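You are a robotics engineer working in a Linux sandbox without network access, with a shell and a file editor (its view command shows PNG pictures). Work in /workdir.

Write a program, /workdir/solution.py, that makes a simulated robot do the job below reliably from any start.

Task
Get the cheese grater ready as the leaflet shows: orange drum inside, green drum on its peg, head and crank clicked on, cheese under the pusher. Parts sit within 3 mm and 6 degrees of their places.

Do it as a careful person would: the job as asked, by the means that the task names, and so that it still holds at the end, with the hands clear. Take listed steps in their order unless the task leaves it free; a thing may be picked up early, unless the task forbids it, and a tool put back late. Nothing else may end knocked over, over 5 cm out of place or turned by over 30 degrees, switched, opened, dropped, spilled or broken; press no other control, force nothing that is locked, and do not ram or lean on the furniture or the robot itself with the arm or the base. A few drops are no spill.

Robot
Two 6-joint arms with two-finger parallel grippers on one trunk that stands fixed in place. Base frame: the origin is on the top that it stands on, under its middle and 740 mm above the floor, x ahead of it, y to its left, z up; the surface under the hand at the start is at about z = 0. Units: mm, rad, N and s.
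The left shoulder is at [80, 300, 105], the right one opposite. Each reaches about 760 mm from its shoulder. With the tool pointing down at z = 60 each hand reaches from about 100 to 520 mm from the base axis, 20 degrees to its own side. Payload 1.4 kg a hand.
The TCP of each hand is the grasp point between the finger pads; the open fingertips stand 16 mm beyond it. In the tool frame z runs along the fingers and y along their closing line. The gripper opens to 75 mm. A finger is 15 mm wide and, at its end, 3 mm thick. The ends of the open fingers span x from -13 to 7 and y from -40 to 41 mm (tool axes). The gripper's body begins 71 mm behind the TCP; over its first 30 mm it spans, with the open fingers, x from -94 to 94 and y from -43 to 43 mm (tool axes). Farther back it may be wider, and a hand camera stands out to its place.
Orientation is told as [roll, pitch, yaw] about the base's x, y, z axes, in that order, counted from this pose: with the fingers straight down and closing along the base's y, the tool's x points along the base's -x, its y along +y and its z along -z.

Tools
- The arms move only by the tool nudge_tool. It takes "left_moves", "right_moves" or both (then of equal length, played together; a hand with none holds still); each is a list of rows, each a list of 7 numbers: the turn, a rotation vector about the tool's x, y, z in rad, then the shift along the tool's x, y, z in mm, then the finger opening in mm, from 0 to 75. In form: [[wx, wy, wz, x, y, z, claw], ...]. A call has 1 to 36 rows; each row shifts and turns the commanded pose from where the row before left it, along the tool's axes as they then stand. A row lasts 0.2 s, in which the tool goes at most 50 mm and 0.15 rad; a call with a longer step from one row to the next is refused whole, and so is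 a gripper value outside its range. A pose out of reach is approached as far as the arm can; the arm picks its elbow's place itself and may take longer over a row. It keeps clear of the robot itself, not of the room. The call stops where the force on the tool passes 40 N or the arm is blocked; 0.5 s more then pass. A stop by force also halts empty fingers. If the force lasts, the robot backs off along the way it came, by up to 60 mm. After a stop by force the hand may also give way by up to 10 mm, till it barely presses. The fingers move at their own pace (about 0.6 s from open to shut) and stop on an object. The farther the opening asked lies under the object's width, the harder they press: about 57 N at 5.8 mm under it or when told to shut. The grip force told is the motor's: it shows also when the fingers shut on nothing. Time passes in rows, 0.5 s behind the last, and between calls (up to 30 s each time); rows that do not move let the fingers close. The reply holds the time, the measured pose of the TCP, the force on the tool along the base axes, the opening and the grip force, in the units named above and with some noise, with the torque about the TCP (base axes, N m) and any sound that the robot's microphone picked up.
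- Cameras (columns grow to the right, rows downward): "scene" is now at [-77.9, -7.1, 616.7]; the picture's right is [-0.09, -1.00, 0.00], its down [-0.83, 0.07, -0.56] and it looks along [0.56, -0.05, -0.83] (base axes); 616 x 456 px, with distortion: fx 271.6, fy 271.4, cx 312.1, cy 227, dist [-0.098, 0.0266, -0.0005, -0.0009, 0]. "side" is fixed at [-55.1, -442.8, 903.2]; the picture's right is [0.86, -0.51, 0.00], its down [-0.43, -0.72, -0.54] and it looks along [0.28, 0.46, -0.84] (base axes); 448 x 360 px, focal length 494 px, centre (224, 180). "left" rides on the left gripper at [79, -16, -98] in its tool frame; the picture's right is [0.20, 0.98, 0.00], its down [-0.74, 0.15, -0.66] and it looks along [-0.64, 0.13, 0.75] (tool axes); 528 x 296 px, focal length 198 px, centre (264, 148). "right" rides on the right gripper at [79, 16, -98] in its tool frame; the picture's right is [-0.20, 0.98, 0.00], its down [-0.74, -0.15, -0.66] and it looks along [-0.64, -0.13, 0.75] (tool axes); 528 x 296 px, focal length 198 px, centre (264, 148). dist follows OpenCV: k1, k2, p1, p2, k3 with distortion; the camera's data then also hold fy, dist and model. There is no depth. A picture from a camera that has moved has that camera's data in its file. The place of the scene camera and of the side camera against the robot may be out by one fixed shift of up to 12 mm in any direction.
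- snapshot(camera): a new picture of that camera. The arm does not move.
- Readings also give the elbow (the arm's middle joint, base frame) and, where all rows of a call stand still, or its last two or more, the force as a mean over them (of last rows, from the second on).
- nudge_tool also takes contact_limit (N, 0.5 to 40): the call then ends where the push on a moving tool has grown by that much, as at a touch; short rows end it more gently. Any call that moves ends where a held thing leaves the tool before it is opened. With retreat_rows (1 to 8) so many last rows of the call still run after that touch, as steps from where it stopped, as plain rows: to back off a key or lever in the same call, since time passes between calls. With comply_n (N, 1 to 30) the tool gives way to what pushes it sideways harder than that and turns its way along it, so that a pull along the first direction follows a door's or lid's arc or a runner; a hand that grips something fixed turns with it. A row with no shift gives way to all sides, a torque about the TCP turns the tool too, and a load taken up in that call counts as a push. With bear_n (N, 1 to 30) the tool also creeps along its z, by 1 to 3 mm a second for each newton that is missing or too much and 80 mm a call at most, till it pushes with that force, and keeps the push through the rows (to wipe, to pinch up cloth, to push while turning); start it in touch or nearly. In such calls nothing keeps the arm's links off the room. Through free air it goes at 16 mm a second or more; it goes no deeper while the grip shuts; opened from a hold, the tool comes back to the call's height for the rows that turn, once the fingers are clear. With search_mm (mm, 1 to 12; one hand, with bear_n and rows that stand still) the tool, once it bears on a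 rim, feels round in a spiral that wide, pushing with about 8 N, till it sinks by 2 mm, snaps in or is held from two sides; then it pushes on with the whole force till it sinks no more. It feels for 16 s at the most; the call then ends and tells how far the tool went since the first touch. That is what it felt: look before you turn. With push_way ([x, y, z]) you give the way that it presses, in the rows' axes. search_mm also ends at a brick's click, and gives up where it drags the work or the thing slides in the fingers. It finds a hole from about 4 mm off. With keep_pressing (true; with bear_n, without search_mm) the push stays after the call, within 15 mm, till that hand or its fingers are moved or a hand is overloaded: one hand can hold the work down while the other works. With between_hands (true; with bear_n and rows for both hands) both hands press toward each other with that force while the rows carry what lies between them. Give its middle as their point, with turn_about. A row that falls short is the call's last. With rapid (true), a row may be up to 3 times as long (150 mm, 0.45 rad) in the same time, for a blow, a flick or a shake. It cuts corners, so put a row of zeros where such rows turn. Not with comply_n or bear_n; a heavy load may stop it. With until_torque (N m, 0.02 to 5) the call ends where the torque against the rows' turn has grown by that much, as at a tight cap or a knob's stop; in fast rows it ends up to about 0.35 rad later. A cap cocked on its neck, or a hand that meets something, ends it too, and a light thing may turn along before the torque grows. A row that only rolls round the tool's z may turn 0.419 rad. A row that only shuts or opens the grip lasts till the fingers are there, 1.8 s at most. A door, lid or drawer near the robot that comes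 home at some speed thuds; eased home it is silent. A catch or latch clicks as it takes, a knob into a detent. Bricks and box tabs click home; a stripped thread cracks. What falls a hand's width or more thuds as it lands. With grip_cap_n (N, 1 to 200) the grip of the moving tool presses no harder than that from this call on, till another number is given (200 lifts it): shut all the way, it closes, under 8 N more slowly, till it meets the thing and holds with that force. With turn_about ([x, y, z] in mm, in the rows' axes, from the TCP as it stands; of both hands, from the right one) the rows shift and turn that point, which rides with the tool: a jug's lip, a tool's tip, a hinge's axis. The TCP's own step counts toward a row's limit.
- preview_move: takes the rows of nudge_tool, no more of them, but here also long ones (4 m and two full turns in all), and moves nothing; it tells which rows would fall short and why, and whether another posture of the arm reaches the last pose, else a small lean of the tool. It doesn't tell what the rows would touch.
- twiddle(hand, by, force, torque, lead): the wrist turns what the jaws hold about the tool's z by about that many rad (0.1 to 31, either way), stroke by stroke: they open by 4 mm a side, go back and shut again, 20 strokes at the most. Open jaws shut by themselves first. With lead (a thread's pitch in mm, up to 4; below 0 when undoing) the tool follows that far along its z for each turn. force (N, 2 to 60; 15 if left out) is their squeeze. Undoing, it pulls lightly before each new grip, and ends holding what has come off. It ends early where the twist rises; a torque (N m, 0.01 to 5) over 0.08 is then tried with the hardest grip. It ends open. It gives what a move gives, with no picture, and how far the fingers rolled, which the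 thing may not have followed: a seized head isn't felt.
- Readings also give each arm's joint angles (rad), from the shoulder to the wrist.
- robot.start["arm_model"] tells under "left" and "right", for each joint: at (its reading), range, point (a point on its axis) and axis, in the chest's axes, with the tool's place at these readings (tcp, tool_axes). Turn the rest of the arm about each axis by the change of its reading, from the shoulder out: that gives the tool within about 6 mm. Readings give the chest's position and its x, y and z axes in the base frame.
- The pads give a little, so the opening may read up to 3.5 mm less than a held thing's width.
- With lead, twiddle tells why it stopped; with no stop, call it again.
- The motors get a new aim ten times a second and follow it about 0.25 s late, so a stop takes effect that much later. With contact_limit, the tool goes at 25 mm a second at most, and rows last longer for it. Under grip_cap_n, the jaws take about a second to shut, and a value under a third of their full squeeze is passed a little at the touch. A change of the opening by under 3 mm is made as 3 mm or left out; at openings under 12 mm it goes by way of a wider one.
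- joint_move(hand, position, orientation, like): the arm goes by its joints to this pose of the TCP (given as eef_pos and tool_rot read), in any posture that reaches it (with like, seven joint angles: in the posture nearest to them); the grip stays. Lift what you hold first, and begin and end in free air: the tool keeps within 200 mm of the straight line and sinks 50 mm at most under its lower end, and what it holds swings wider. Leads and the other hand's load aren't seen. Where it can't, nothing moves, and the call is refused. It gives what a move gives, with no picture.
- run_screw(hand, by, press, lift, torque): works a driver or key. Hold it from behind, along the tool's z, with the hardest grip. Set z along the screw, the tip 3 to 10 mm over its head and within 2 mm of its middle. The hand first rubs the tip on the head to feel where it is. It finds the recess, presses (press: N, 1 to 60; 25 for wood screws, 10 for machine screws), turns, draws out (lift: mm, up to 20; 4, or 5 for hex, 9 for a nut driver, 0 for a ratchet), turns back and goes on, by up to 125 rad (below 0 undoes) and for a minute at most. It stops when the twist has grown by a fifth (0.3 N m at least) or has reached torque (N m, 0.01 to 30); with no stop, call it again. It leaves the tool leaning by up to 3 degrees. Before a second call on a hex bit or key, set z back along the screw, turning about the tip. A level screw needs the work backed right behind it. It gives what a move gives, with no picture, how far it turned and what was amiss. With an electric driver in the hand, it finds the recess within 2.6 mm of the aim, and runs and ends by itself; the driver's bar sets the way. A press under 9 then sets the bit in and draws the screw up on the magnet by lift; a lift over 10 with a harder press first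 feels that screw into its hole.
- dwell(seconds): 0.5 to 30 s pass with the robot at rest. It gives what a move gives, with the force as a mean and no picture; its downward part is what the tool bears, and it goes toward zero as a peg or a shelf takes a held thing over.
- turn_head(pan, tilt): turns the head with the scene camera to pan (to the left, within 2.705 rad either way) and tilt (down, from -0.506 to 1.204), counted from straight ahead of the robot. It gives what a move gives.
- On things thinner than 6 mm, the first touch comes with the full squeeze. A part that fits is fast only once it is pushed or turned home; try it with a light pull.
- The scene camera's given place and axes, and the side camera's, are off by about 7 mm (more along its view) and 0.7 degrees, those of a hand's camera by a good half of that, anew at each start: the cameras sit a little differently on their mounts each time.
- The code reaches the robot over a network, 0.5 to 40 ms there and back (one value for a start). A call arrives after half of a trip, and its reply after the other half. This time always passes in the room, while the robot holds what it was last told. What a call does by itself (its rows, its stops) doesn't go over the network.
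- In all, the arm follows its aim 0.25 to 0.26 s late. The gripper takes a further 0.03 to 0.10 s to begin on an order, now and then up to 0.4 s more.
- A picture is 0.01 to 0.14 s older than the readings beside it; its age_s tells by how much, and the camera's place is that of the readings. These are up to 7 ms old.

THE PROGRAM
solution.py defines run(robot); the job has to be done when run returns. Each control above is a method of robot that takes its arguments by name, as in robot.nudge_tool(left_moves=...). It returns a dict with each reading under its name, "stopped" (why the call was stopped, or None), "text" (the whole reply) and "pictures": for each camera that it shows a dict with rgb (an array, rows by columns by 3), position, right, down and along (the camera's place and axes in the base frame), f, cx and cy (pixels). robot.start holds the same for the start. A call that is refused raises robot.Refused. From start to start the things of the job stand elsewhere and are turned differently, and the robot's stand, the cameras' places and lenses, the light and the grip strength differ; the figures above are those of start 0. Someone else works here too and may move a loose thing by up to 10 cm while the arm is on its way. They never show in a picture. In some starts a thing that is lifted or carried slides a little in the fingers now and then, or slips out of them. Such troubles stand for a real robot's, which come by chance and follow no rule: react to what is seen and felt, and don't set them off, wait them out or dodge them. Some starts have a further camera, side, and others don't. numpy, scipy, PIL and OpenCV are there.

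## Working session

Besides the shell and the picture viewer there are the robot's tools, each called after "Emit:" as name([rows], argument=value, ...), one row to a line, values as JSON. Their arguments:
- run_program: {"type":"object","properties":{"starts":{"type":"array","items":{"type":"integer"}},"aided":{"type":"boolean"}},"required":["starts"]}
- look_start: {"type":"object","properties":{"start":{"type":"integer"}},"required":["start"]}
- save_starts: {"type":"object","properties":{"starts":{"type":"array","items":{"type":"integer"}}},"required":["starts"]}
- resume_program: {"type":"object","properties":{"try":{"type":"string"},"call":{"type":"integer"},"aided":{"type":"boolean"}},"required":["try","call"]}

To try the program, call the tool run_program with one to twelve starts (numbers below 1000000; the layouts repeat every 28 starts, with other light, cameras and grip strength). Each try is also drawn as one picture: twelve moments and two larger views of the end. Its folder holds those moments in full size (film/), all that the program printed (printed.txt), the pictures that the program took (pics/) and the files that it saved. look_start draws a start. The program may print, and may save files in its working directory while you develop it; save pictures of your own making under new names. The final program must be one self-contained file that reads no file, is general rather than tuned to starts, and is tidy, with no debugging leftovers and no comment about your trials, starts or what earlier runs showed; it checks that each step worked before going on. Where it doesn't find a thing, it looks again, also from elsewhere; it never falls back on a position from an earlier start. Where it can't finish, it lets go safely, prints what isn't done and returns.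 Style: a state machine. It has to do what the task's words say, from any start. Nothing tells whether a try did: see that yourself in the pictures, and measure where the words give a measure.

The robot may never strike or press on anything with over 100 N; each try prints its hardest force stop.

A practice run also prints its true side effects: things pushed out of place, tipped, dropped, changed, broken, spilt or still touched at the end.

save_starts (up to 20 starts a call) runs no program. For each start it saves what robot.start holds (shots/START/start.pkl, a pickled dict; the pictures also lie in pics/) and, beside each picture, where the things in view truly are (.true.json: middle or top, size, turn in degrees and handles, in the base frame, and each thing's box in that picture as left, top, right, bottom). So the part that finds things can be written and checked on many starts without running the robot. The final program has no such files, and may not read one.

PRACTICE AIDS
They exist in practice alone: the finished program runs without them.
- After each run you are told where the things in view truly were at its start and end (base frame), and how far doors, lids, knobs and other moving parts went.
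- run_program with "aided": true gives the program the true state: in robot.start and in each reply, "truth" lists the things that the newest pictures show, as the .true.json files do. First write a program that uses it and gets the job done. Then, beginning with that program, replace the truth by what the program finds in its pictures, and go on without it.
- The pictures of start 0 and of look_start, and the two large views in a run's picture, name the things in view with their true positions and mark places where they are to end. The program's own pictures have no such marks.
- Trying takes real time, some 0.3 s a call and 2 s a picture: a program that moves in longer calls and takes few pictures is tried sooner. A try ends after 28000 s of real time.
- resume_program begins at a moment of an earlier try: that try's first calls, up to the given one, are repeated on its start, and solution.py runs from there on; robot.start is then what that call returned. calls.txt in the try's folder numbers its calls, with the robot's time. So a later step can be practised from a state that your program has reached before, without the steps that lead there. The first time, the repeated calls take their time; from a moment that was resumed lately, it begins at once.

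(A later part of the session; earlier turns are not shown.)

Emit:
run_program(starts=[126,127,128,129,130,131,132,133,134,135,136,137], aided=true)

```text
start 126: the program ran to its end; ended at 774 s after 443 calls; force stops 0; side effects: none; picture: runs/037_start126/film.png
truly, at the start (base frame, mm): grater stand middle [302.0, 14.0, 66.0], turned -3.0 degrees; catch cup middle [405.0, 165.0, 41.0], turned -90.0 degrees; coarse drum middle [560.0, 329.0, 28.0], turned -78.0 degrees; fine drum middle [443.0, -192.0, 73.0], turned 115.0 degrees; cheddar cube middle [225.0, -279.0, 30.0], turned 126.0 degrees; food pusher middle [288.0, 301.0, 44.0], turned 47.0 degrees; grater head middle [275.0, 172.0, 83.0], turned -90.0 degrees; grater crank middle [274.0, -186.0, 35.0], turned -115.0 degrees; short beech board middle [335.0, -25.0, 6.0], turned -90.0 degrees; cheese grater leaflet middle [619.0, -20.0, 133.0], turned -91.0 degrees
truly, at the end (base frame, mm): grater stand middle [314.0, -23.0, 66.0], turned -103.0 degrees; catch cup middle [291.0, 31.0, 59.0], turned -155.0 degrees; coarse drum middle [273.0, -48.0, 155.0], turned 167.0 degrees; fine drum middle [359.0, -69.0, 91.0], turned 129.0 degrees; cheddar cube middle [272.0, -54.0, 200.0], turned -14.0 degrees; food pusher middle [270.0, -54.0, 250.0], turned -103.0 degrees; grater head middle [273.0, -47.0, 168.0], turned -103.0 degrees; grater crank middle [256.0, -115.0, 124.0], turned 170.0 degrees; short beech board middle [335.0, -25.0, 6.0], turned -90.0 degrees
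The grater is ready.
calls 444 clock 774 cpu 153

start 127: the program ran to its end; ended at 1232 s after 635 calls; force stops 0; side effects: none; picture: runs/037_start127/film.png
truly, at the start (base frame, mm): grater stand middle [197.0, 2.0, 63.0], turned -5.0 degrees; catch cup middle [375.0, 184.0, 41.0], turned -97.0 degrees; coarse drum middle [325.0, 300.0, 73.0], turned 155.0 degrees; fine drum middle [441.0, -74.0, 73.0], turned 24.0 degrees; cheddar cube middle [206.0, -170.0, 30.0], turned 160.0 degrees; food pusher middle [427.0, 268.0, 44.0], turned -177.0 degrees; grater head middle [213.0, 218.0, 83.0], turned -167.0 degrees; grater crank middle [424.0, -364.0, 35.0], turned 56.0 degrees; short beech board middle [340.0, -21.0, 6.0], turned -91.0 degrees; cheese grater leaflet middle [613.0, -65.0, 133.0], turned -88.0 degrees
truly, at the end (base frame, mm): grater stand middle [333.0, 0.0, 66.0], turned -103.0 degrees; catch cup middle [310.0, 55.0, 59.0], turned -147.0 degrees; coarse drum middle [291.0, -26.0, 155.0], turned 168.0 degrees; fine drum middle [377.0, -44.0, 91.0], turned 61.0 degrees; cheddar cube middle [289.0, -32.0, 200.0], turned -102.0 degrees; food pusher middle [289.0, -32.0, 250.0], turned 78.0 degrees; grater head middle [292.0, -25.0, 168.0], turned -102.0 degrees; grater crank middle [276.0, -93.0, 123.0], turned 136.0 degrees; short beech board middle [340.0, -21.0, 6.0], turned -91.0 degrees
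set_aside: stopped in row 7 (right hand): the held thing left the tool; the commanded pose is now the measured one
survey: not found: green drum
survey: not found: green drum
fit: stopped in row 4 (left hand): the held thing left the tool; the commanded pose is now the measured one
take: stopped in row 7 (left hand): the held thing left the tool; the commanded pose is now the measured one
The grater is ready.
calls 636 clock 1232 cpu 252

start 128: the program ran to its end; ended at 772 s after 451 calls; force stops 0; side effects: none; picture: runs/037_start128/film.png
truly, at the start (base frame, mm): grater stand middle [295.0, -159.0, 66.0], turned 96.0 degrees; catch cup middle [399.0, 32.0, 41.0], turned -100.0 degrees; coarse drum middle [205.0, 308.0, 28.0], turned -159.0 degrees; fine drum middle [451.0, -231.0, 73.0], turned 104.0 degrees; cheddar cube middle [387.0, -399.0, 30.0], turned -125.0 degrees; food pusher middle [343.0, 276.0, 21.0], turned 161.0 degrees; grater head middle [270.0, 127.0, 83.0], turned -15.0 degrees; grater crank middle [192.0, -383.0, 34.0], turned -178.0 degrees; short beech board middle [331.0, -137.0, 6.0], turned -88.0 degrees; cheese grater leaflet middle [610.0, -122.0, 133.0], turned -87.0 degrees
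truly, at the end (base frame, mm): grater stand middle [337.0, -54.0, 66.0], turned -103.0 degrees; catch cup middle [313.0, 1.0, 59.0], turned -146.0 degrees; coarse drum middle [295.0, -78.0, 155.0], turned -13.0 degrees; fine drum middle [381.0, -100.0, 91.0], turned 134.0 degrees; cheddar cube middle [292.0, -84.0, 200.0], turned -178.0 degrees; food pusher middle [293.0, -86.0, 250.0], turned 77.0 degrees; grater head middle [295.0, -78.0, 168.0], turned -103.0 degrees; grater crank middle [280.0, -145.0, 124.0], turned 141.0 degrees; short beech board middle [331.0, -137.0, 6.0], turned -88.0 degrees
The grater is ready.
calls 452 clock 772 cpu 145

start 129: the program ran to its end; ended at 743 s after 424 calls; force stops 0; side effects: none; picture: runs/037_start129/film.png
truly, at the start (base frame, mm): grater stand middle [315.0, -25.0, 66.0], turned -90.0 degrees; catch cup middle [399.0, 151.0, 41.0], turned -45.0 degrees; coarse drum middle [228.0, 295.0, 73.0], turned 103.0 degrees; fine drum middle [396.0, -187.0, 73.0], turned 6.0 degrees; cheddar cube middle [434.0, -300.0, 30.0], turned 165.0 degrees; food pusher middle [139.0, 144.0, 24.0], turned 42.0 degrees; grater head middle [275.0, 172.0, 83.0], turned -90.0 degrees; grater crank middle [252.0, -297.0, 35.0], turned 12.0 degrees; cheese grater leaflet middle [612.0, 99.0, 133.0], turned -89.0 degrees; short beech board middle [335.0, -25.0, 6.0], turned -90.0 degrees
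truly, at the end (base frame, mm): grater stand middle [316.0, -25.0, 66.0], turned -90.0 degrees; catch cup middle [280.0, 22.0, 59.0], turned -107.0 degrees; coarse drum middle [281.0, -60.0, 155.0], turned 0.0 degrees; fine drum middle [368.0, -60.0, 91.0], turned 36.0 degrees; cheddar cube middle [282.0, -68.0, 200.0], turned -90.0 degrees; food pusher middle [282.0, -66.0, 250.0], turned 90.0 degrees; grater head middle [281.0, -58.0, 168.0], turned -90.0 degrees; grater crank middle [280.0, -129.0, 124.0], turned 169.0 degrees; short beech board middle [335.0, -25.0, 6.0], turned -90.0 degrees
The grater is ready.
calls 425 clock 743 cpu 142

start 130: the program ran to its end; ended at 1379 s after 718 calls; force stops 0; side effects: none; picture: runs/037_start130/film.png
truly, at the start (base frame, mm): grater stand middle [277.0, -169.0, 66.0], turned -90.0 degrees; catch cup middle [352.0, 21.0, 41.0], turned 148.0 degrees; coarse drum middle [295.0, 202.0, 73.0], turned -37.0 degrees; fine drum middle [449.0, -280.0, 73.0], turned 85.0 degrees; cheddar cube middle [326.0, -322.0, 30.0], turned 147.0 degrees; food pusher middle [446.0, 140.0, 44.0], turned 60.0 degrees; grater head middle [203.0, 61.0, 83.0], turned 57.0 degrees; grater crank middle [251.0, -359.0, 35.0], turned 50.0 degrees; short beech board middle [335.0, -125.0, 6.0], turned -90.0 degrees; cheese grater leaflet middle [598.0, -95.0, 133.0], turned -91.0 degrees
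truly, at the end (base frame, mm): grater stand middle [342.0, -46.0, 66.0], turned -103.0 degrees; catch cup middle [319.0, 9.0, 59.0], turned 159.0 degrees; coarse drum middle [301.0, -72.0, 156.0], turned -13.0 degrees; fine drum middle [386.0, -93.0, 91.0], turned 111.0 degrees; cheddar cube middle [172.0, -567.0, 18.0], turned 120.0 degrees; food pusher middle [446.0, 140.0, 44.0], turned 60.0 degrees; grater head middle [302.0, -71.0, 168.0], turned -103.0 degrees; grater crank middle [311.0, 111.0, 35.0], turned -13.0 degrees; short beech board middle [335.0, -125.0, 6.0], turned -90.0 degrees; cheese grater leaflet middle [598.0, -95.0, 133.0], turned -91.0 degrees
take: the cup is not where it was
fit: stopped in row 34 (right hand): the held thing left the tool; the commanded pose is now the measured one
set_aside: stopped in row 10 (right hand): the held thing left the tool; the commanded pose is now the measured one
fit: the fingers do not get round the orange drum
recover: stopped in row 7 (right hand): the held thing left the tool; the commanded pose is now the measured one
take: stopped in row 8 (right hand): the held thing left the tool; the commanded pose is now the measured one
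fit: the left arm fell short
recover: the left arm fell short
set_aside: the left arm fell short
survey: the left arm fell short
survey: the left arm fell short
finish: the left arm fell short
finish: the left arm fell short
finish: the left arm fell short
Not done: crank, cheese, pusher
calls 719 clock 1379 cpu 276

start 131: the program ran to its end; ended at 865 s after 489 calls; force stops 0; side effects: none; picture: runs/037_start131/film.png
truly, at the start (base frame, mm): grater stand middle [310.0, -205.0, 66.0], turned -104.0 degrees; catch cup middle [405.0, 15.0, 41.0], turned -90.0 degrees; coarse drum middle [299.0, 164.0, 73.0], turned 100.0 degrees; fine drum middle [369.0, -395.0, 73.0], turned -62.0 degrees; cheddar cube middle [214.0, -421.0, 30.0], turned 42.0 degrees; food pusher middle [396.0, 141.0, 44.0], turned -130.0 degrees; grater head middle [211.0, 302.0, 43.0], turned -7.0 degrees; grater crank middle [469.0, -443.0, 35.0], turned 118.0 degrees; short beech board middle [335.0, -175.0, 6.0], turned -90.0 degrees; red napkin middle [179.0, -919.0, 19.0], its own corners [[229.0, -984.0, 1.0], [243.0, -866.0, 2.0], [156.0, -795.0, 1.0], [120.0, -1043.0, 1.0]], 32% lying open
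truly, at the end (base frame, mm): grater stand middle [319.0, -26.0, 66.0], turned -103.0 degrees; catch cup middle [296.0, 29.0, 59.0], turned -153.0 degrees; coarse drum middle [276.0, -51.0, 155.0], turned -15.0 degrees; fine drum middle [362.0, -72.0, 91.0], turned -17.0 degrees; cheddar cube middle [274.0, -56.0, 200.0], turned -6.0 degrees; food pusher middle [273.0, -57.0, 250.0], turned -103.0 degrees; grater head middle [277.0, -50.0, 168.0], turned -103.0 degrees; grater crank middle [261.0, -118.0, 124.0], turned 4.0 degrees; short beech board middle [335.0, -175.0, 6.0], turned -90.0 degrees
take: the cup is not where it was
The grater is ready.
calls 490 clock 866 cpu 191

start 132: the program ran to its end; ended at 858 s after 516 calls; force stops 0; side effects: none; picture: runs/037_start132/film.png
truly, at the start (base frame, mm): grater stand middle [217.0, -74.0, 64.0], turned -99.0 degrees; catch cup middle [398.0, 181.0, 41.0], turned 78.0 degrees; coarse drum middle [369.0, 339.0, 73.0], turned -149.0 degrees; fine drum middle [407.0, -177.0, 73.0], turned 161.0 degrees; cheddar cube middle [176.0, -233.0, 25.0], turned -44.0 degrees; food pusher middle [446.0, 322.0, 44.0], turned 98.0 degrees; grater head middle [102.0, 128.0, 34.0], turned 87.0 degrees; grater crank middle [262.0, -365.0, 35.0], turned 50.0 degrees; short beech board middle [330.0, -18.0, 6.0], turned -89.0 degrees; cheese grater leaflet middle [616.0, -29.0, 133.0], turned -92.0 degrees
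truly, at the end (base frame, mm): grater stand middle [310.0, -26.0, 66.0], turned -103.0 degrees; catch cup middle [287.0, 28.0, 59.0], turned 42.0 degrees; coarse drum middle [269.0, -52.0, 155.0], turned 167.0 degrees; fine drum middle [355.0, -71.0, 91.0], turned 176.0 degrees; cheddar cube middle [267.0, -56.0, 200.0], turned 161.0 degrees; food pusher middle [266.0, -56.0, 250.0], turned 77.0 degrees; grater head middle [269.0, -50.0, 168.0], turned -103.0 degrees; grater crank middle [254.0, -119.0, 124.0], turned -145.0 degrees; short beech board middle [331.0, -18.0, 6.0], turned -89.0 degrees
The grater is ready.
calls 517 clock 858 cpu 161

start 133: the program ran to its end; ended at 1197 s after 660 calls; force stops 0; side effects: none; picture: runs/037_start133/film.png
truly, at the start (base frame, mm): grater stand middle [259.0, -15.0, 66.0], turned 121.0 degrees; catch cup middle [402.0, 169.0, 41.0], turned -93.0 degrees; coarse drum middle [177.0, 409.0, 28.0], turned -145.0 degrees; fine drum middle [410.0, -230.0, 73.0], turned -149.0 degrees; cheddar cube middle [439.0, -312.0, 30.0], turned -25.0 degrees; food pusher middle [363.0, 293.0, 44.0], turned -33.0 degrees; grater head middle [467.0, 288.0, 83.0], turned 124.0 degrees; grater crank middle [336.0, -317.0, 35.0], turned 31.0 degrees; short beech board middle [323.0, -17.0, 6.0], turned -93.0 degrees; cheese grater leaflet middle [596.0, -41.0, 133.0], turned -90.0 degrees
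truly, at the end (base frame, mm): grater stand middle [313.0, -3.0, 66.0], turned -103.0 degrees; catch cup middle [290.0, 51.0, 59.0], turned -129.0 degrees; coarse drum middle [272.0, -27.0, 155.0], turned -14.0 degrees; fine drum middle [357.0, -50.0, 91.0], turned -123.0 degrees; cheddar cube middle [270.0, -34.0, 200.0], turned 76.0 degrees; food pusher middle [272.0, -35.0, 250.0], turned -104.0 degrees; grater head middle [272.0, -27.0, 168.0], turned -104.0 degrees; grater crank middle [255.0, -94.0, 124.0], turned -135.0 degrees; short beech board middle [323.0, -17.0, 6.0], turned -93.0 degrees
take: stopped in row 8 (right hand): the held thing left the tool; the commanded pose is now the measured one
set_aside: stopped in row 8 (left hand): the held thing left the tool; the commanded pose is now the measured one
fit: stopped in row 12 (right hand): the held thing left the tool; the commanded pose is now the measured one
The grater is ready.
calls 661 clock 1197 cpu 234

start 134: the program ran to its end; ended at 674 s after 389 calls; force stops 0; side effects: none; picture: runs/037_start134/film.png
truly, at the start (base frame, mm): grater stand middle [203.0, 30.0, 64.0], turned -79.0 degrees; catch cup middle [399.0, 265.0, 41.0], turned -89.0 degrees; coarse drum middle [165.0, 512.0, 28.0], turned 10.0 degrees; fine drum middle [441.0, -92.0, 73.0], turned -131.0 degrees; cheddar cube middle [446.0, -264.0, 30.0], turned -106.0 degrees; food pusher middle [192.0, 263.0, 44.0], turned 120.0 degrees; grater head middle [464.0, 401.0, 83.0], turned 79.0 degrees; grater crank middle [327.0, -131.0, 35.0], turned -7.0 degrees; short beech board middle [334.0, 73.0, 6.0], turned -89.0 degrees; cheese grater leaflet middle [612.0, 92.0, 133.0], turned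 -90.0 degrees; green napkin middle [424.0, -660.0, 17.0], its own corners [[508.0, -719.0, 3.0], [439.0, -671.0, 1.0], [324.0, -587.0, 1.0], [425.0, -709.0, 40.0]], 19% lying open
truly, at the end (base frame, mm): grater stand middle [320.0, 22.0, 66.0], turned -103.0 degrees; catch cup middle [297.0, 76.0, 59.0], turned -135.0 degrees; coarse drum middle [279.0, -4.0, 155.0], turned 166.0 degrees; fine drum middle [364.0, -24.0, 91.0], turned -116.0 degrees; cheddar cube middle [278.0, -8.0, 200.0], turned -15.0 degrees; food pusher middle [277.0, -9.0, 250.0], turned 76.0 degrees; grater head middle [280.0, -3.0, 168.0], turned -104.0 degrees; grater crank middle [261.0, -71.0, 124.0], turned 165.0 degrees; short beech board middle [334.0, 73.0, 6.0], turned -89.0 degrees
The grater is ready.
calls 390 clock 674 cpu 140

start 135: the program ran to its end; ended at 946 s after 555 calls; force stops 0; side effects: none; picture: runs/037_start135/film.png
truly, at the start (base frame, mm): grater stand middle [239.0, -129.0, 66.0], turned 165.0 degrees; catch cup middle [351.0, 60.0, 41.0], turned 75.0 degrees; coarse drum middle [242.0, 214.0, 73.0], turned -56.0 degrees; fine drum middle [421.0, -116.0, 73.0], turned 104.0 degrees; cheddar cube middle [453.0, -385.0, 30.0], turned 86.0 degrees; food pusher middle [359.0, 185.0, 44.0], turned -120.0 degrees; grater head middle [244.0, 84.0, 83.0], turned 100.0 degrees; grater crank middle [239.0, -305.0, 35.0], turned 18.0 degrees; short beech board middle [327.0, -114.0, 6.0], turned -90.0 degrees; cheese grater leaflet middle [604.0, -177.0, 133.0], turned -88.0 degrees
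truly, at the end (base frame, mm): grater stand middle [292.0, 29.0, 66.0], turned -94.0 degrees; catch cup middle [260.0, 80.0, 59.0], turned 89.0 degrees; coarse drum middle [255.0, -3.0, 155.0], turned 177.0 degrees; fine drum middle [344.0, -9.0, 91.0], turned 119.0 degrees; food pusher middle [256.0, -10.0, 250.0], turned -93.0 degrees; grater head middle [255.0, -2.0, 168.0], turned -93.0 degrees; grater crank middle [252.0, -72.0, 123.0], turned 117.0 degrees; short beech board middle [327.0, -114.0, 6.0], turned -90.0 degrees; cheese grater leaflet middle [604.0, -177.0, 133.0], turned -88.0 degrees
take: the pusher is not where it was
The grater is ready.
calls 556 clock 946 cpu 202

start 136: the program ran to its end; ended at 855 s after 471 calls; force stops 0; side effects: none; picture: runs/037_start136/film.png
truly, at the start (base frame, mm): grater stand middle [236.0, -193.0, 66.0], turned -178.0 degrees; catch cup middle [336.0, 13.0, 41.0], turned 140.0 degrees; coarse drum middle [184.0, 157.0, 73.0], turned 37.0 degrees; fine drum middle [314.0, -364.0, 73.0], turned -61.0 degrees; cheddar cube middle [346.0, -506.0, 30.0], turned -106.0 degrees; food pusher middle [395.0, 187.0, 44.0], turned 142.0 degrees; grater head middle [182.0, -7.0, 83.0], turned -139.0 degrees; grater crank middle [286.0, -529.0, 35.0], turned -104.0 degrees; cheese grater leaflet middle [568.0, -253.0, 133.0], turned -89.0 degrees; short beech board middle [287.0, -165.0, 6.0], turned -90.0 degrees
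truly, at the end (base frame, mm): grater stand middle [307.0, 30.0, 66.0], turned -102.0 degrees; catch cup middle [283.0, 84.0, 59.0], turned 64.0 degrees; fine drum middle [352.0, -15.0, 91.0], turned -1.0 degrees; cheddar cube middle [265.0, -3.0, 200.0], turned -12.0 degrees; food pusher middle [266.0, -3.0, 250.0], turned 79.0 degrees; grater head middle [266.0, 5.0, 168.0], turned -101.0 degrees; grater crank middle [252.0, -64.0, 124.0], turned 138.0 degrees; short beech board middle [287.0, -165.0, 6.0], turned -90.0 degrees; cheese grater leaflet middle [568.0, -253.0, 133.0], turned -89.0 degrees
The grater is ready.
calls 472 clock 855 cpu 187

start 137: the program ran to its end; ended at 1022 s after 576 calls; force stops 0; side effects: none; picture: runs/037_start137/film.png
truly, at the start (base frame, mm): grater stand middle [189.0, -53.0, 63.0], turned -16.0 degrees; catch cup middle [400.0, 154.0, 41.0], turned -92.0 degrees; coarse drum middle [552.0, 293.0, 28.0], turned 94.0 degrees; fine drum middle [398.0, -187.0, 73.0], turned 7.0 degrees; cheddar cube middle [290.0, -263.0, 30.0], turned -133.0 degrees; food pusher middle [222.0, 329.0, 44.0], turned -152.0 degrees; grater head middle [250.0, 200.0, 83.0], turned 45.0 degrees; grater crank middle [380.0, -343.0, 35.0], turned -40.0 degrees; short beech board middle [324.0, -34.0, 6.0], turned -92.0 degrees; cheese grater leaflet middle [609.0, -29.0, 133.0], turned -91.0 degrees
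truly, at the end (base frame, mm): grater stand middle [317.0, -26.0, 66.0], turned -103.0 degrees; catch cup middle [294.0, 29.0, 59.0], turned -142.0 degrees; coarse drum middle [275.0, -51.0, 155.0], turned -14.0 degrees; fine drum middle [361.0, -71.0, 91.0], turned 21.0 degrees; cheddar cube middle [276.0, -56.0, 200.0], turned -103.0 degrees; food pusher middle [273.0, -57.0, 250.0], turned -105.0 degrees; grater head middle [275.0, -50.0, 168.0], turned -103.0 degrees; grater crank middle [258.0, -118.0, 124.0], turned 165.0 degrees; short beech board middle [325.0, -34.0, 6.0], turned -92.0 degrees
set_aside: stopped in row 17 (right hand): the held thing left the tool; the commanded pose is now the measured one
set_aside: stopped in row 11 (right hand): the held thing left the tool; the commanded pose is now the measured one
take: the crank is not where it was
The grater is ready.
calls 577 clock 1022 cpu 189
```

```bash
cd /workdir; grep -nE '^[A-Z!]' runs/037_start130/trace.txt | cut -c1-190 | head -80
```

```text
1:RISE [0] t=0 cpu=0
2:SURVEY [1] t=2 cpu=0
14:CHOOSE [33] t=77 cpu=49
15:TAKE [33] t=77 cpu=51 cup right seated=False cost 0.1 w4 at(42.1 -1.6 50.7) z(0.1 0.3 -1.0)->(0.3 -0.1 -1.0) (352.0 16.8 12.1)->(395.0 -570.0 0.0)
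18:!! take: the cup is not where it was
19:RECOVER [39] t=112 cpu=53
22:SURVEY [44] t=121 cpu=53
31:CHOOSE [75] t=198 cpu=67
32:TAKE [75] t=198 cpu=68 cup right seated=False cost 0.1 w4 at(42.1 1.6 50.7) z(0.3 0.1 -1.0)->(0.1 -0.3 -1.0) (406.7 4.4 12.7)->(245.0 -570.0 0.0)
40:SET_ASIDE [88] t=223 cpu=71
43:RELEASE [94] t=237 cpu=72
47:CHOOSE [100] t=243 cpu=73
48:TAKE [100] t=243 cpu=76 stand right seated=False cost 2.4 w51 at(40.1 -35.3 78.0) z(-0.0 -0.0 -1.0)->(0.0 0.0 -1.0) (276.7 -173.2 12.1)->(342.0 -52.0 12.0)
56:SET_ASIDE [113] t=260 cpu=78
60:RELEASE [120] t=269 cpu=80
64:CHOOSE [126] t=276 cpu=80
65:TAKE [126] t=276 cpu=82 cup right seated=True cost 0.1 w4 at(42.1 -1.6 50.7) z(0.3 -0.2 -1.0)->(0.1 0.3 -1.0) (243.9 -571.3 1.5)->(319.1 5.1 30.5)
72:FIT [137] t=294 cpu=84
86:RELEASE [158] t=320 cpu=90
90:CHOOSE [164] t=325 cpu=90
91:TAKE [164] t=325 cpu=93 green drum right seated=True cost 0.0 w54 at(-2.1 0.0 81.6) z(0.3 0.0 -0.9)->(0.3 0.2 -0.9) (447.7 -284.9 12.6)->(387.0 -96.2 30.5)
97:FIT [174] t=343 cpu=94
119:RELEASE [207] t=386 cpu=108
123:CHOOSE [213] t=392 cpu=109
124:TAKE [213] t=392 cpu=110 head left seated=False cost 4.6 w51 at(7.2 0.7 121.9) z(0.3 -0.2 -0.9)->(0.3 -0.2 -0.9) (203.5 57.3 12.9)->(425.0 285.0 0.0)
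131:SET_ASIDE [225] t=412 cpu=113
134:RELEASE [230] t=422 cpu=115
138:CHOOSE [236] t=428 cpu=115
139:TAKE [236] t=428 cpu=117 head left seated=True cost 1.4 w45 at(5.7 0.0 121.3) z(0.4 0.7 -0.6)->(-0.2 -0.7 -0.6) (425.8 284.9 0.3)->(301.3 -74.1 98.3)
144:FIT [243] t=441 cpu=118
190:!!   [296] ROBOT None ['heard: snap']
194:RELEASE [299] t=551 cpu=130
198:CHOOSE [305] t=557 cpu=131
199:TAKE [305] t=557 cpu=138 orange drum left seated=False cost 7.8 w54 at(-5.2 0.0 58.0) z(0.4 -0.7 -0.5)->(-0.3 0.5 -0.8) (296.7 199.0 13.3)->(297.6 345.2 29.4)
205:SET_ASIDE [315] t=584 cpu=142
208:RELEASE [320] t=597 cpu=143
212:CHOOSE [326] t=603 cpu=144
213:TAKE [326] t=603 cpu=145 orange drum left seated=True cost 1.6 w58 at(-6.3 0.0 -1.9) z(0.6 -0.1 -0.8)->(0.0 -0.6 -0.8) (298.1 345.0 31.9)->(315.8 -17.4 158.0)
219:FIT [335] t=617 cpu=148
249:RELEASE [380] t=686 cpu=174
253:CHOOSE [386] t=692 cpu=175
254:TAKE [386] t=692 cpu=176 crank right seated=True cost 3.1 w26 at(-3.7 0.0 19.7) z(0.3 0.3 -0.9)->(0.2 0.9 -0.4) (229.2 -387.5 13.0)->(290.5 -120.9 157.1)
261:FIT [398] t=713 cpu=178
265:!!   [404] ROBOT stopped in row 34 (right hand): the held thing left the tool; the commanded pose is now the measured one ['heard: thud', 'heard: thud']
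266:!! fit: stopped in row 34 (right hand): the held thing left the tool; the commanded pose is now the measured one
267:RECOVER [404] t=730 cpu=180
272:SURVEY [413] t=742 cpu=180
281:CHOOSE [445] t=821 cpu=192
282:TAKE [445] t=821 cpu=193 cheese right seated=False cost 0.6 w36 at(0.0 0.0 41.0) z(-0.0 -0.0 -1.0)->(0.0 0.0 -1.0) (324.8 -326.5 13.0)->(170.0 -570.0 -0.0)
287:SET_ASIDE [452] t=840 cpu=194
290:RELEASE [457] t=849 cpu=195
294:CHOOSE [463] t=855 cpu=195
295:TAKE [463] t=855 cpu=198 crank right seated=False cost 16.9 w22 at(65.3 9.0 28.0) z(0.0 -0.0 -1.0)->(-0.0 -0.0 -1.0) (273.3 -383.9 25.7)->(379.2 -369.3 25.0)
300:SET_ASIDE [470] t=868 cpu=199
303:RELEASE [475] t=879 cpu=200
307:CHOOSE [481] t=884 cpu=200
308:TAKE [481] t=884 cpu=202 crank right seated=False cost 9.4 w22 at(65.3 6.4 34.4) z(0.3 0.6 -0.7)->(0.7 -0.0 -0.7) (380.3 -367.7 27.0)->(365.0 -316.6 12.0)
315:SET_ASIDE [493] t=899 cpu=204
316:!!   [494] ROBOT stopped in row 10 (right hand): the held thing left the tool; the commanded pose is now the measured one ['heard: thud', 'heard: thud']
317:!! set_aside: stopped in row 10 (right hand): the held thing left the tool; the commanded pose is now the measured one
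318:RECOVER [494] t=904 cpu=205
321:SURVEY [499] t=911 cpu=205
330:CHOOSE [530] t=988 cpu=217
331:TAKE [530] t=988 cpu=219 crank right seated=False cost 18.1 w22 at(65.3 7.8 23.5) z(0.5 0.1 -0.8)->(0.0 0.5 -0.9) (451.6 -394.5 24.6)->(291.6 142.0 25.0)
337:SET_ASIDE [539] t=1007 cpu=220
340:RELEASE [545] t=1022 cpu=221
344:CHOOSE [551] t=1028 cpu=221
345:TAKE [551] t=1028 cpu=222 crank left seated=False cost 11.1 w22 at(65.3 6.4 34.4) z(0.0 -0.7 -0.7)->(0.0 -0.7 -0.7) (292.2 149.1 25.8)->(303.4 135.0 12.0)
350:SET_ASIDE [559] t=1048 cpu=226
353:RELEASE [565] t=1062 cpu=227
357:CHOOSE [571] t=1068 cpu=227
358:TAKE [571] t=1068 cpu=228 crank right seated=True cost 3.3 w26 at(-3.7 0.0 19.7) z(0.4 -0.0 -0.9)->(0.2 0.9 -0.4) (306.8 132.0 13.4)->(291.0 -120.7 157.5)
365:FIT [584] t=1093 cpu=230
370:!!   [593] ROBOT None ['left hand out of reach, approached as far as the arm can: row 2 (row 2: the arm would meet the other arm; short by 3.0 mm and 0.017 rad)']
371:!! fit: the fingers do not get round the orange drum
372:RECOVER [593] t=1107 cpu=233
373:!!   [594] ROBOT None ['left hand out of reach, approached as far as the arm can: row 1 (row 1: the arm would meet the other arm; short by 22.0 mm and 0.087 rad)', 'right hand out of rea
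374:!!   [595] ROBOT stopped in row 1 (left hand): the arm was blocked (hand on the other arm); the commanded pose is now the measured one ['left hand out of reach, approached as far as the 
377:!!   [598] ROBOT stopped in row 7 (right hand): the held thing left the tool; the commanded pose is now the measured one []
378:!! recover: stopped in row 7 (right hand): the held thing left the tool; the commanded pose is now the measured one
```

```bash
cd /workdir; wc -l p/*.py; cat p/00_head.py p/30_body.py
```

```text
    21 p/00_head.py
   187 p/10_geometry.py
   388 p/20_shapes.py
   136 p/30_body.py
   107 p/40_pictures.py
   291 p/45_world.py
   171 p/50_finding.py
   158 p/60_space.py
   352 p/65_plans.py
   334 p/70_skills.py
   155 p/80_job.py
     2 p/90_run.py
  2302 total
"""Sets up the rotary cheese grater with two arms.

The parts' shapes are fitted to the camera pictures, together with the arms' own errors. A planner picks hands, grips
and paths, and a state machine (Job, at the end) works through the leaflet's steps, checking each before it goes on.
Units are mm, rad and N; a pose is a 4 x 4 matrix.
"""

import math
from collections import namedtuple
from contextlib import suppress
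from copy import copy, deepcopy
from functools import lru_cache
from itertools import islice
from operator import attrgetter

import cv2
import numpy as np
from scipy import ndimage
from scipy.sparse.csgraph import dijkstra
from scipy.spatial.transform import Rotation

# ---------------------------------------------------------------- driving the arms

STIFFNESS = np.array([80.0, 80, 80, 10, 10, 10])
# How far friction makes each joint trail its aim, and how that grows with each N m that it bears.
FRICTION_LAG, LAG_PER_TORQUE = np.array([(3.9, 4.2, 4.2, 10, 7.3, 5.9), (1.2, 1.33, 1.0, 0, 6, 6)]) / 1000
FORCE_STEP, MOST_ROWS = 2.0, 36
Posture = namedtuple("Posture", "q way width torque")


class Trouble(Exception):
    """A step did not go as planned."""


class Stopped(Trouble):
    """The robot cut a move short."""


class NoWay(Trouble):
    """The planner sees no way to do something."""


class Arm:
    """One arm's readings, and what it has been told: joint angles, opening, and the force it is to exert."""

    def __init__(self, hand, reading):
        self.hand, self.way, self.trim = hand, np.zeros(6), np.zeros(6)
        self.force, self.force_now, self.force_at = np.zeros(3), np.zeros(3), np.zeros(3)
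        self.mounts = []
        self.read(reading)
        self.aim, self.goal, self.claw, self.adrift = self.q, self.q, min(OPEN, self.width), False

    def read(self, reading):
        tool = shift(reading[self.hand + "_eef_pos"])
        tool[:3, :3] = Rotation.from_euler("xyz", reading[self.hand + "_tool_rot"]).as_matrix() @ TOOL_DOWN[:3, :3]
        by_joints = joints_from_reading(self.hand, reading[self.hand + "_joint angles"])
        self.q = by_joints + 0.7 * np.clip(inverse(self.hand, tool) - by_joints, -0.004, 0.004)
        self.width = reading[self.hand + "_grip_width"]

    def read_camera(self, camera):
        """The pose that comes with a picture is newer than the readings. All of them together tell the mount."""
        self.mounts.append(to_step(inv(forward(self.hand, self.q) @ CAMERA[self.hand]) @ camera))
        self.q = inverse(self.hand, camera @ inv(CAMERA[self.hand] @ from_step(np.mean(self.mounts, axis=0))))

    def load(self, q):
        return joint_torques(self.hand, q, self.force_now, apply(forward(self.hand, q), self.force_at))

    def posture(self):
        return Posture(self.q, self.way, self.width, own_weight_torques(self.hand, self.q) - self.load(self.q))

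    def find_aim(self):
        """A stop under load leaves the robot's aim somewhere off the reading. In free air the arm shows where it is."""
        resting = self.q + self.way * FRICTION_LAG + self.load(self.q) / STIFFNESS
        if self.adrift and joint_distance(self.aim, resting) > 14:
            self.aim, self.goal, self.trim = resting, self.q, np.zeros(6)

    def row_to(self, before, q):
        """The row that brings the soft joints to q against friction and load."""
        self.goal, self.way = q, np.clip(self.way + (q - before) / 0.003, -1, 1)
        missing = self.force - self.force_now
        self.force_now = self.force_now + unit(missing) * min(norm(missing), FORCE_STEP)
        lag = FRICTION_LAG + LAG_PER_TORQUE * abs(own_weight_torques(self.hand, q) - self.load(q))
        aim = q + self.way * lag + self.load(q) / STIFFNESS + self.trim
        aim = np.clip(aim, JOINT_LOW + 0.012, JOINT_HIGH - 0.012)
        while True:
            step = to_step(inv(forward(self.hand, self.aim)) @ forward(self.hand, aim))
            if norm(step[:3]) < 0.149 and norm(step[3:]) < 49.5:
                self.aim = aim
                return [*map(float, step), float(self.claw)]
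            aim = aim + 0.1 * (self.aim - aim)


def paced(hand, corners, speed=1.0):
    """Joint angles, one set a row, along straight lines through the corners, starting and ending gently."""
    fine = np.vstack([np.linspace(a, b, 16)[:-1] for a, b in zip(corners, corners[1:])] + [corners[-1]])
    tools = forward(hand, fine)
    steps = to_step(inv(tools[:-1]) @ tools[1:])
    turned, shifted, bent = norm(steps[:, :3]), norm(steps[:, 3:]), abs(np.diff(fine, axis=0)).max(1)
    rows = np.max([turned / 0.125, shifted / 38, bent / 0.18], axis=0)
    along = np.r_[0, np.cumsum(rows + 1e-9)] / speed
    n = int(along[-1] + 3) if along[-1] > 0.4 else 1
    pace = np.minimum(np.minimum(np.arange(1, n + 1), np.arange(n, 0, -1)), 3)
    marks = np.cumsum(pace) / pace.sum() * along[-1]
    return np.column_stack([np.interp(marks, along, column) for column in fine.T])


class Body:
    """The robot's controls."""

    def __init__(self, robot):
        self.robot, self.heard = robot, ""
        self.arms = {hand: Arm(hand, robot.start) for hand in HANDS}
        self.gains = {camera: balancing_gains(data["rgb"]) for camera, data in robot.start["pictures"].items()}
        self.fixed_cameras = [camera for camera in self.gains if camera not in HANDS]

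    def postures(self):
        return {hand: arm.posture() for hand, arm in self.arms.items()}

    def send(self, rows, **options):
        """One call of nudge_tool. Raises Stopped if it was cut short."""
        self.heard = ""
        try:
            reply = self.robot.nudge_tool(**{hand + "_moves": moves for hand, moves in rows.items()}, **options)
        except self.robot.Refused as refusal:
            raise Trouble(f"a move was refused: {refusal}") from None
        self.heard, stop = str(reply.get("heard")), reply["stopped"]
        for hand, arm in self.arms.items():
            arm.read(reply)
            if reply["stopped"] or any(key.startswith(hand) and "reach" in key for key in reply):
                if not stop and joint_distance(arm.q, arm.goal) > 20:
                    stop = f"the {hand} arm fell short"
                arm.aim, arm.goal, arm.force_now, arm.adrift = arm.q, arm.q, np.zeros(3), True
        if stop:
            raise Stopped(stop)

    def play(self, paths):
        """Runs the arms through their lists of joint angles together, while their forces build up, and rests a row."""
        ramps = {hand: [arm.goal] * math.ceil(norm(arm.force - arm.force_now) / FORCE_STEP - 0.01)
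                 for hand, arm in self.arms.items()}
        n = max(map(len, [*paths.values(), *ramps.values()])) + 1
        paths = {hand: np.vstack([self.arms[hand].q, path, *[path[-1]] * (n - len(path))])
                 for hand, path in {**ramps, **paths}.items() if len(path)}
        for first in range(0, n, MOST_ROWS):
            self.send({hand: [self.arms[hand].row_to(*path[k:k + 2]) for k in range(first, min(n, first + MOST_ROWS))]
                       for hand, path in paths.items()})

    def set_claw(self, hand, opening, squeeze=200):
        self.arms[hand].claw = float(opening)
        self.send({hand: [[0, 0, 0, 0, 0, 0, float(opening)]] * 3}, grip_cap_n=squeeze)

    def pictures(self, cameras):
        shots = {camera: self.robot.snapshot(camera=camera)["pictures"][camera] for camera in cameras}
        for hand in shots.keys() & HANDS:
            self.arms[hand].read_camera(camera_pose(shots[hand]))
        return [Picture(camera, data, self.gains[camera], self.postures()) for camera, data in shots.items()]
```

```bash
cd /workdir; sed -n 355,460p runs/037_start130/trace.txt | cut -c1-420
```

```text
  [568] claw left 44 -> 43.4 force 0.1
  [571] crank 0.72/140 err(1.0 -3.1 1.8) dyaw -0.4 tilt 0.8/0
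CHOOSE [571] t=1068 cpu=227
TAKE [571] t=1068 cpu=228 crank right seated=True cost 3.3 w26 at(-3.7 0.0 19.7) z(0.4 -0.0 -0.9)->(0.2 0.9 -0.4) (306.8 132.0 13.4)->(291.0 -120.7 157.5)
  [574] crank 0.83/102 err(0.9 -3.2 1.7) dyaw -0.1 tilt 1.2/0
  [576] crank 0.81/143 err(1.0 -3.2 1.7) dyaw -0.1 tilt 1.3/0
  [578] crank 0.86/149 err(1.0 -3.2 1.6) dyaw -0.1 tilt 1.6/0
  [580] crank 0.89/150 err(0.9 -3.2 1.6) dyaw -0.1 tilt 1.8/0
  [582] claw right 0 -> 24.6 force 50.4
  [584] crank 0.88/134 err(0.4 -3.7 1.7) dyaw -1.0 tilt 2.0/1
FIT [584] t=1093 cpu=230
  [586] orange drum 0.70/114 aside(0.0 -0.0 -0.0) out -0.5 ang 0.3 TRUE(-0.7 0.5 -0.7) err(0.4 -4.6 1.5) dyaw 0.0 tilt 89.4/90
  [588] orange drum 0.80/237 aside(-0.0 0.0 0.1) out -0.6 ang 0.4 TRUE(-0.7 0.5 -0.7) err(0.2 -4.9 1.5) dyaw 0.0 tilt 89.5/90
  [590] orange drum 0.79/247 aside(-0.1 0.0 0.1) out -0.6 ang 0.5 TRUE(-0.7 0.5 -0.7) err(0.2 -5.1 1.5) dyaw 0.0 tilt 89.3/90
  [592] orange drum 0.80/252 aside(-0.1 0.0 0.2) out -0.7 ang 0.6 TRUE(-0.7 0.5 -0.7) err(0.1 -5.2 1.6) dyaw 0.0 tilt 89.3/90
!!   [593] ROBOT None ['left hand out of reach, approached as far as the arm can: row 2 (row 2: the arm would meet the other arm; short by 3.0 mm and 0.017 rad)']
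!! fit: the fingers do not get round the orange drum
RECOVER [593] t=1107 cpu=233
!!   [594] ROBOT None ['left hand out of reach, approached as far as the arm can: row 1 (row 1: the arm would meet the other arm; short by 22.0 mm and 0.087 rad)', 'right hand out of reach, approached as far as the arm can: row 1 (row 1: the arm would meet the other arm; short by 11.0 mm and 0.052 rad)']
!!   [595] ROBOT stopped in row 1 (left hand): the arm was blocked (hand on the other arm); the commanded pose is now the measured one ['left hand out of reach, approached as far as the arm can: row 1 (row 1: the arm would meet the other arm; short by 13.0 mm and 0.052 rad)', 'right hand out of reach, approached as far as the arm can: row 1 (row 1: the arm would meet the other arm; short by 10.0 mm and 0.017 rad)']
  [596] claw left 62 -> 62.0 force 0.0
  [597] claw left 75 -> 75.0 force 0.1
!!   [598] ROBOT stopped in row 7 (right hand): the held thing left the tool; the commanded pose is now the measured one []
!! recover: stopped in row 7 (right hand): the held thing left the tool; the commanded pose is now the measured one
RECOVER [598] t=1113 cpu=233
  [601] claw right 30 -> 30.0 force 0.0
  [602] claw right 48 -> 48.0 force 0.1
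SURVEY [603] t=1119 cpu=233
  [636] head 0.83/1578 aside(0.0 -0.1 -0.0) out -0.2 ang 0.4 TRUE(1.8 -0.9 0.1) err(-0.2 -4.0 0.8) dyaw -0.4 tilt 0.7/1
  [636] pusher 0.72/367 err(1.6 -4.6 0.9) dyaw -0.5 tilt 0.8/0
  [636] cheese 0.89/61 err(-3.1 -4.4 1.4) dyaw -0.0 tilt 0.4/0
  [636] cup 0.78/860 aside(0.6 0.3 -0.0) out 0.3 ang 0.2 TRUE(0.6 -0.0 0.0) err(0.9 -4.2 1.4) dyaw 0.0 tilt 0.2/0
  [636] crank 0.11/595 err(15.8 -0.2 59.3) dyaw 1.3 tilt 2.3/0
  [636] stand 0.87/1306 err(0.7 -4.8 0.9) dyaw -0.3 tilt 0.3/0
  [636] green drum 0.69/890 aside(-0.3 -0.1 0.0) out 0.7 ang 0.2 TRUE(0.2 -0.8 0.5) err(-0.1 -4.5 0.9) dyaw 0.0 tilt 0.1/0
  [636] orange drum 0.80/478 aside(0.3 -0.1 -0.1) out -0.6 ang 0.3 TRUE(-0.7 0.5 -0.7) err(0.5 -5.0 1.3) dyaw 0.0 tilt 89.7/90
CHOOSE [636] t=1206 cpu=249
TAKE [636] t=1206 cpu=249 crank right seated=True cost 6.9 w26 at(-3.7 0.0 19.7) z(0.4 -0.0 -0.9)->(0.2 0.9 -0.4) (299.1 115.3 12.2)->(290.7 -120.9 157.5)
  [638] crank 0.89/103 err(1.3 -4.0 0.6) dyaw 0.2 tilt 0.9/0
  [640] crank 0.81/145 err(1.4 -3.8 0.7) dyaw 0.2 tilt 1.2/0
  [642] crank 0.84/146 err(1.4 -3.7 0.8) dyaw 0.2 tilt 1.4/0
  [644] crank 0.81/149 err(1.3 -3.6 0.8) dyaw 0.2 tilt 1.8/0
  [645] claw right 0 -> 24.6 force 50.2
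!!   [646] ROBOT stopped in row 8 (right hand): the held thing left the tool; the commanded pose is now the measured one []
!! take: stopped in row 8 (right hand): the held thing left the tool; the commanded pose is now the measured one
RECOVER [646] t=1231 cpu=251
  [649] claw right 30 -> 30.0 force 0.1
  [650] claw right 48 -> 48.0 force 0.0
SURVEY [651] t=1238 cpu=251
  [683] head 0.83/1572 aside(0.0 -0.0 -0.0) out -0.3 ang 0.4 TRUE(1.8 -0.9 0.1) err(-0.1 -4.0 0.8) dyaw -0.4 tilt 0.7/1
  [683] pusher 0.74/361 err(1.7 -4.6 1.0) dyaw -0.5 tilt 0.8/0
  [683] cheese 0.89/60 err(-2.9 -4.4 1.2) dyaw -0.0 tilt 0.5/0
  [683] cup 0.79/862 aside(0.6 0.3 -0.0) out 0.3 ang 0.3 TRUE(0.6 -0.0 0.0) err(0.9 -4.3 1.5) dyaw 0.0 tilt 0.3/0
  [683] crank 0.13/587 err(12.9 -3.7 50.0) dyaw 2.9 tilt 2.2/0
  [683] stand 0.85/1271 err(0.7 -4.9 1.0) dyaw -0.3 tilt 0.3/0
  [683] green drum 0.69/869 aside(-0.3 -0.2 0.0) out 0.7 ang 0.2 TRUE(0.2 -0.8 0.5) err(-0.1 -4.5 0.8) dyaw 0.0 tilt 0.1/0
  [683] orange drum 0.78/470 aside(0.2 -0.0 -0.1) out -0.5 ang 0.2 TRUE(-0.7 0.5 -0.7) err(0.5 -5.0 1.3) dyaw 0.0 tilt 89.8/90
CHOOSE [683] t=1321 cpu=266
TAKE [683] t=1321 cpu=269 crank right seated=True cost 9.6 w26 at(-5.3 0.0 18.8) z(0.6 -0.1 -0.8)->(0.2 0.8 -0.6) (288.7 115.3 12.4)->(290.8 -120.9 157.5)
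  [685] crank 0.83/86 err(0.8 -4.8 0.8) dyaw -0.1 tilt 1.0/0
  [687] crank 0.75/90 err(0.7 -4.9 1.0) dyaw 0.0 tilt 0.6/0
  [689] crank 0.81/89 err(0.7 -5.0 1.1) dyaw 0.1 tilt 0.5/0
  [690] claw right 0 -> 24.7 force 49.8
  [692] crank 0.78/57 err(0.3 -4.0 1.4) dyaw -0.2 tilt 0.7/0
FIT [692] t=1347 cpu=272
  [694] orange drum 0.84/177 aside(0.1 -0.0 -0.1) out -0.6 ang 0.3 TRUE(-0.7 0.5 -0.7) err(0.3 -4.9 1.3) dyaw 0.0 tilt 89.7/90
!!   [695] ROBOT None ['left hand out of reach, approached as far as the arm can: row 3 (row 3: the arm would meet the other arm; short by 11.0 mm and 0.0 rad)']
!! fit: the left arm fell short
RECOVER [695] t=1356 cpu=273
!!   [696] ROBOT stopped in row 2 (left hand): the arm was blocked (arm near the other arm); the commanded pose is now the measured one []
!!   [697] ROBOT None ['left hand out of reach, approached as far as the arm can: row 1 (row 1: the arm would meet the other arm; short by 4.0 mm and 0.0 rad)']
  [698] claw left 62 -> 61.7 force 0.1
  [699] claw left 75 -> 74.6 force 0.0
!!   [700] ROBOT None ['left hand out of reach, approached as far as the arm can: row 2 (row 2: the arm would meet the other arm; short by 10.0 mm and 0.0 rad)']
!! recover: the left arm fell short
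RECOVER [700] t=1361 cpu=273
!!   [701] ROBOT None ['left hand out of reach, approached as far as the arm can: row 1 (row 1: the arm would meet the other arm; short by 6.0 mm and 0.017 rad)']
SET_ASIDE [702] t=1363 cpu=273
!!   [703] ROBOT None ['left hand out of reach, approached as far as the arm can: row 1 (row 1: the arm would meet the other arm; short by 21.0 mm and 0.07 rad)']
!! set_aside: the left arm fell short
RECOVER [703] t=1364 cpu=274
!!   [704] ROBOT None ['left hand out of reach, approached as far as the arm can: row 1 (row 1: the arm would meet the other arm; short by 4.0 mm and 0.017 rad)']
!!   [705] ROBOT None ['right hand out of reach, approached as far as the arm can: row 1 (row 1: the arm would meet the other arm; short by 5.0 mm and 0.0 rad)']
!!   [706] ROBOT None ['right hand out of reach, approached as far as the arm can: row 1 (row 1: the arm would meet the other arm; short by 12.0 mm and 0.017 rad)']
  [707] claw right 30 -> 29.8 force 0.0
  [708] claw right 48 -> 47.8 force 0.1
!!   [709] ROBOT None ['right hand out of reach, approached as far as the arm can: row 4 (row 4: the arm would meet the other arm; short by 4.0 mm and 0.0 rad)']
SURVEY [709] t=1370 cpu=274
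!!   [710] ROBOT None ['left hand out of reach, approached as far as the arm can: row 3 (row 3: the arm would meet the other arm; short by 12.0 mm and 0.052 rad)']
!! survey: the left arm fell short
RECOVER [710] t=1371 cpu=274
!!   [711] ROBOT None ['left hand out of reach, approached as far as the arm can: row 1 (row 1: the arm would meet the other arm; short by 5.0 mm and 0.017 rad)']
SURVEY [711] t=1372 cpu=274
!!   [712] ROBOT None ['left hand out of reach, approached as far as the arm can: row 2 (row 2: the arm would meet the other arm; short by 15.0 mm and 0.0 rad)']
!! survey: the left arm fell short
RECOVER [712] t=1374 cpu=275
!!   [713] ROBOT None ['left hand out of reach, approached as far as the arm can: row 1 (row 1: the arm would meet the other arm; short by 5.0 mm and 0.017 rad)']
FINISH [713] t=1374 cpu=275
!!   [714] ROBOT None ['left hand out of reach, approached as far as the arm can: row 1 (row 1: the arm would meet the other arm; short by 11.0 mm and 0.017 rad)']
!! finish: the left arm fell short
RECOVER [714] t=1376 cpu=275
!!   [715] ROBOT None ['left hand out of reach, approached as far as the arm can: row 1 (row 1: the arm would meet the other arm; short by 5.0 mm and 0.017 rad)']
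FINISH [715] t=1376 cpu=275
!!   [716] ROBOT None ['left hand out of reach, approached as far as the arm can: row 1 (row 1: the arm would meet the other arm; short by 14.0 mm and 0.035 rad)']
!! finish: the left arm fell short
RECOVER [716] t=1378 cpu=276
```

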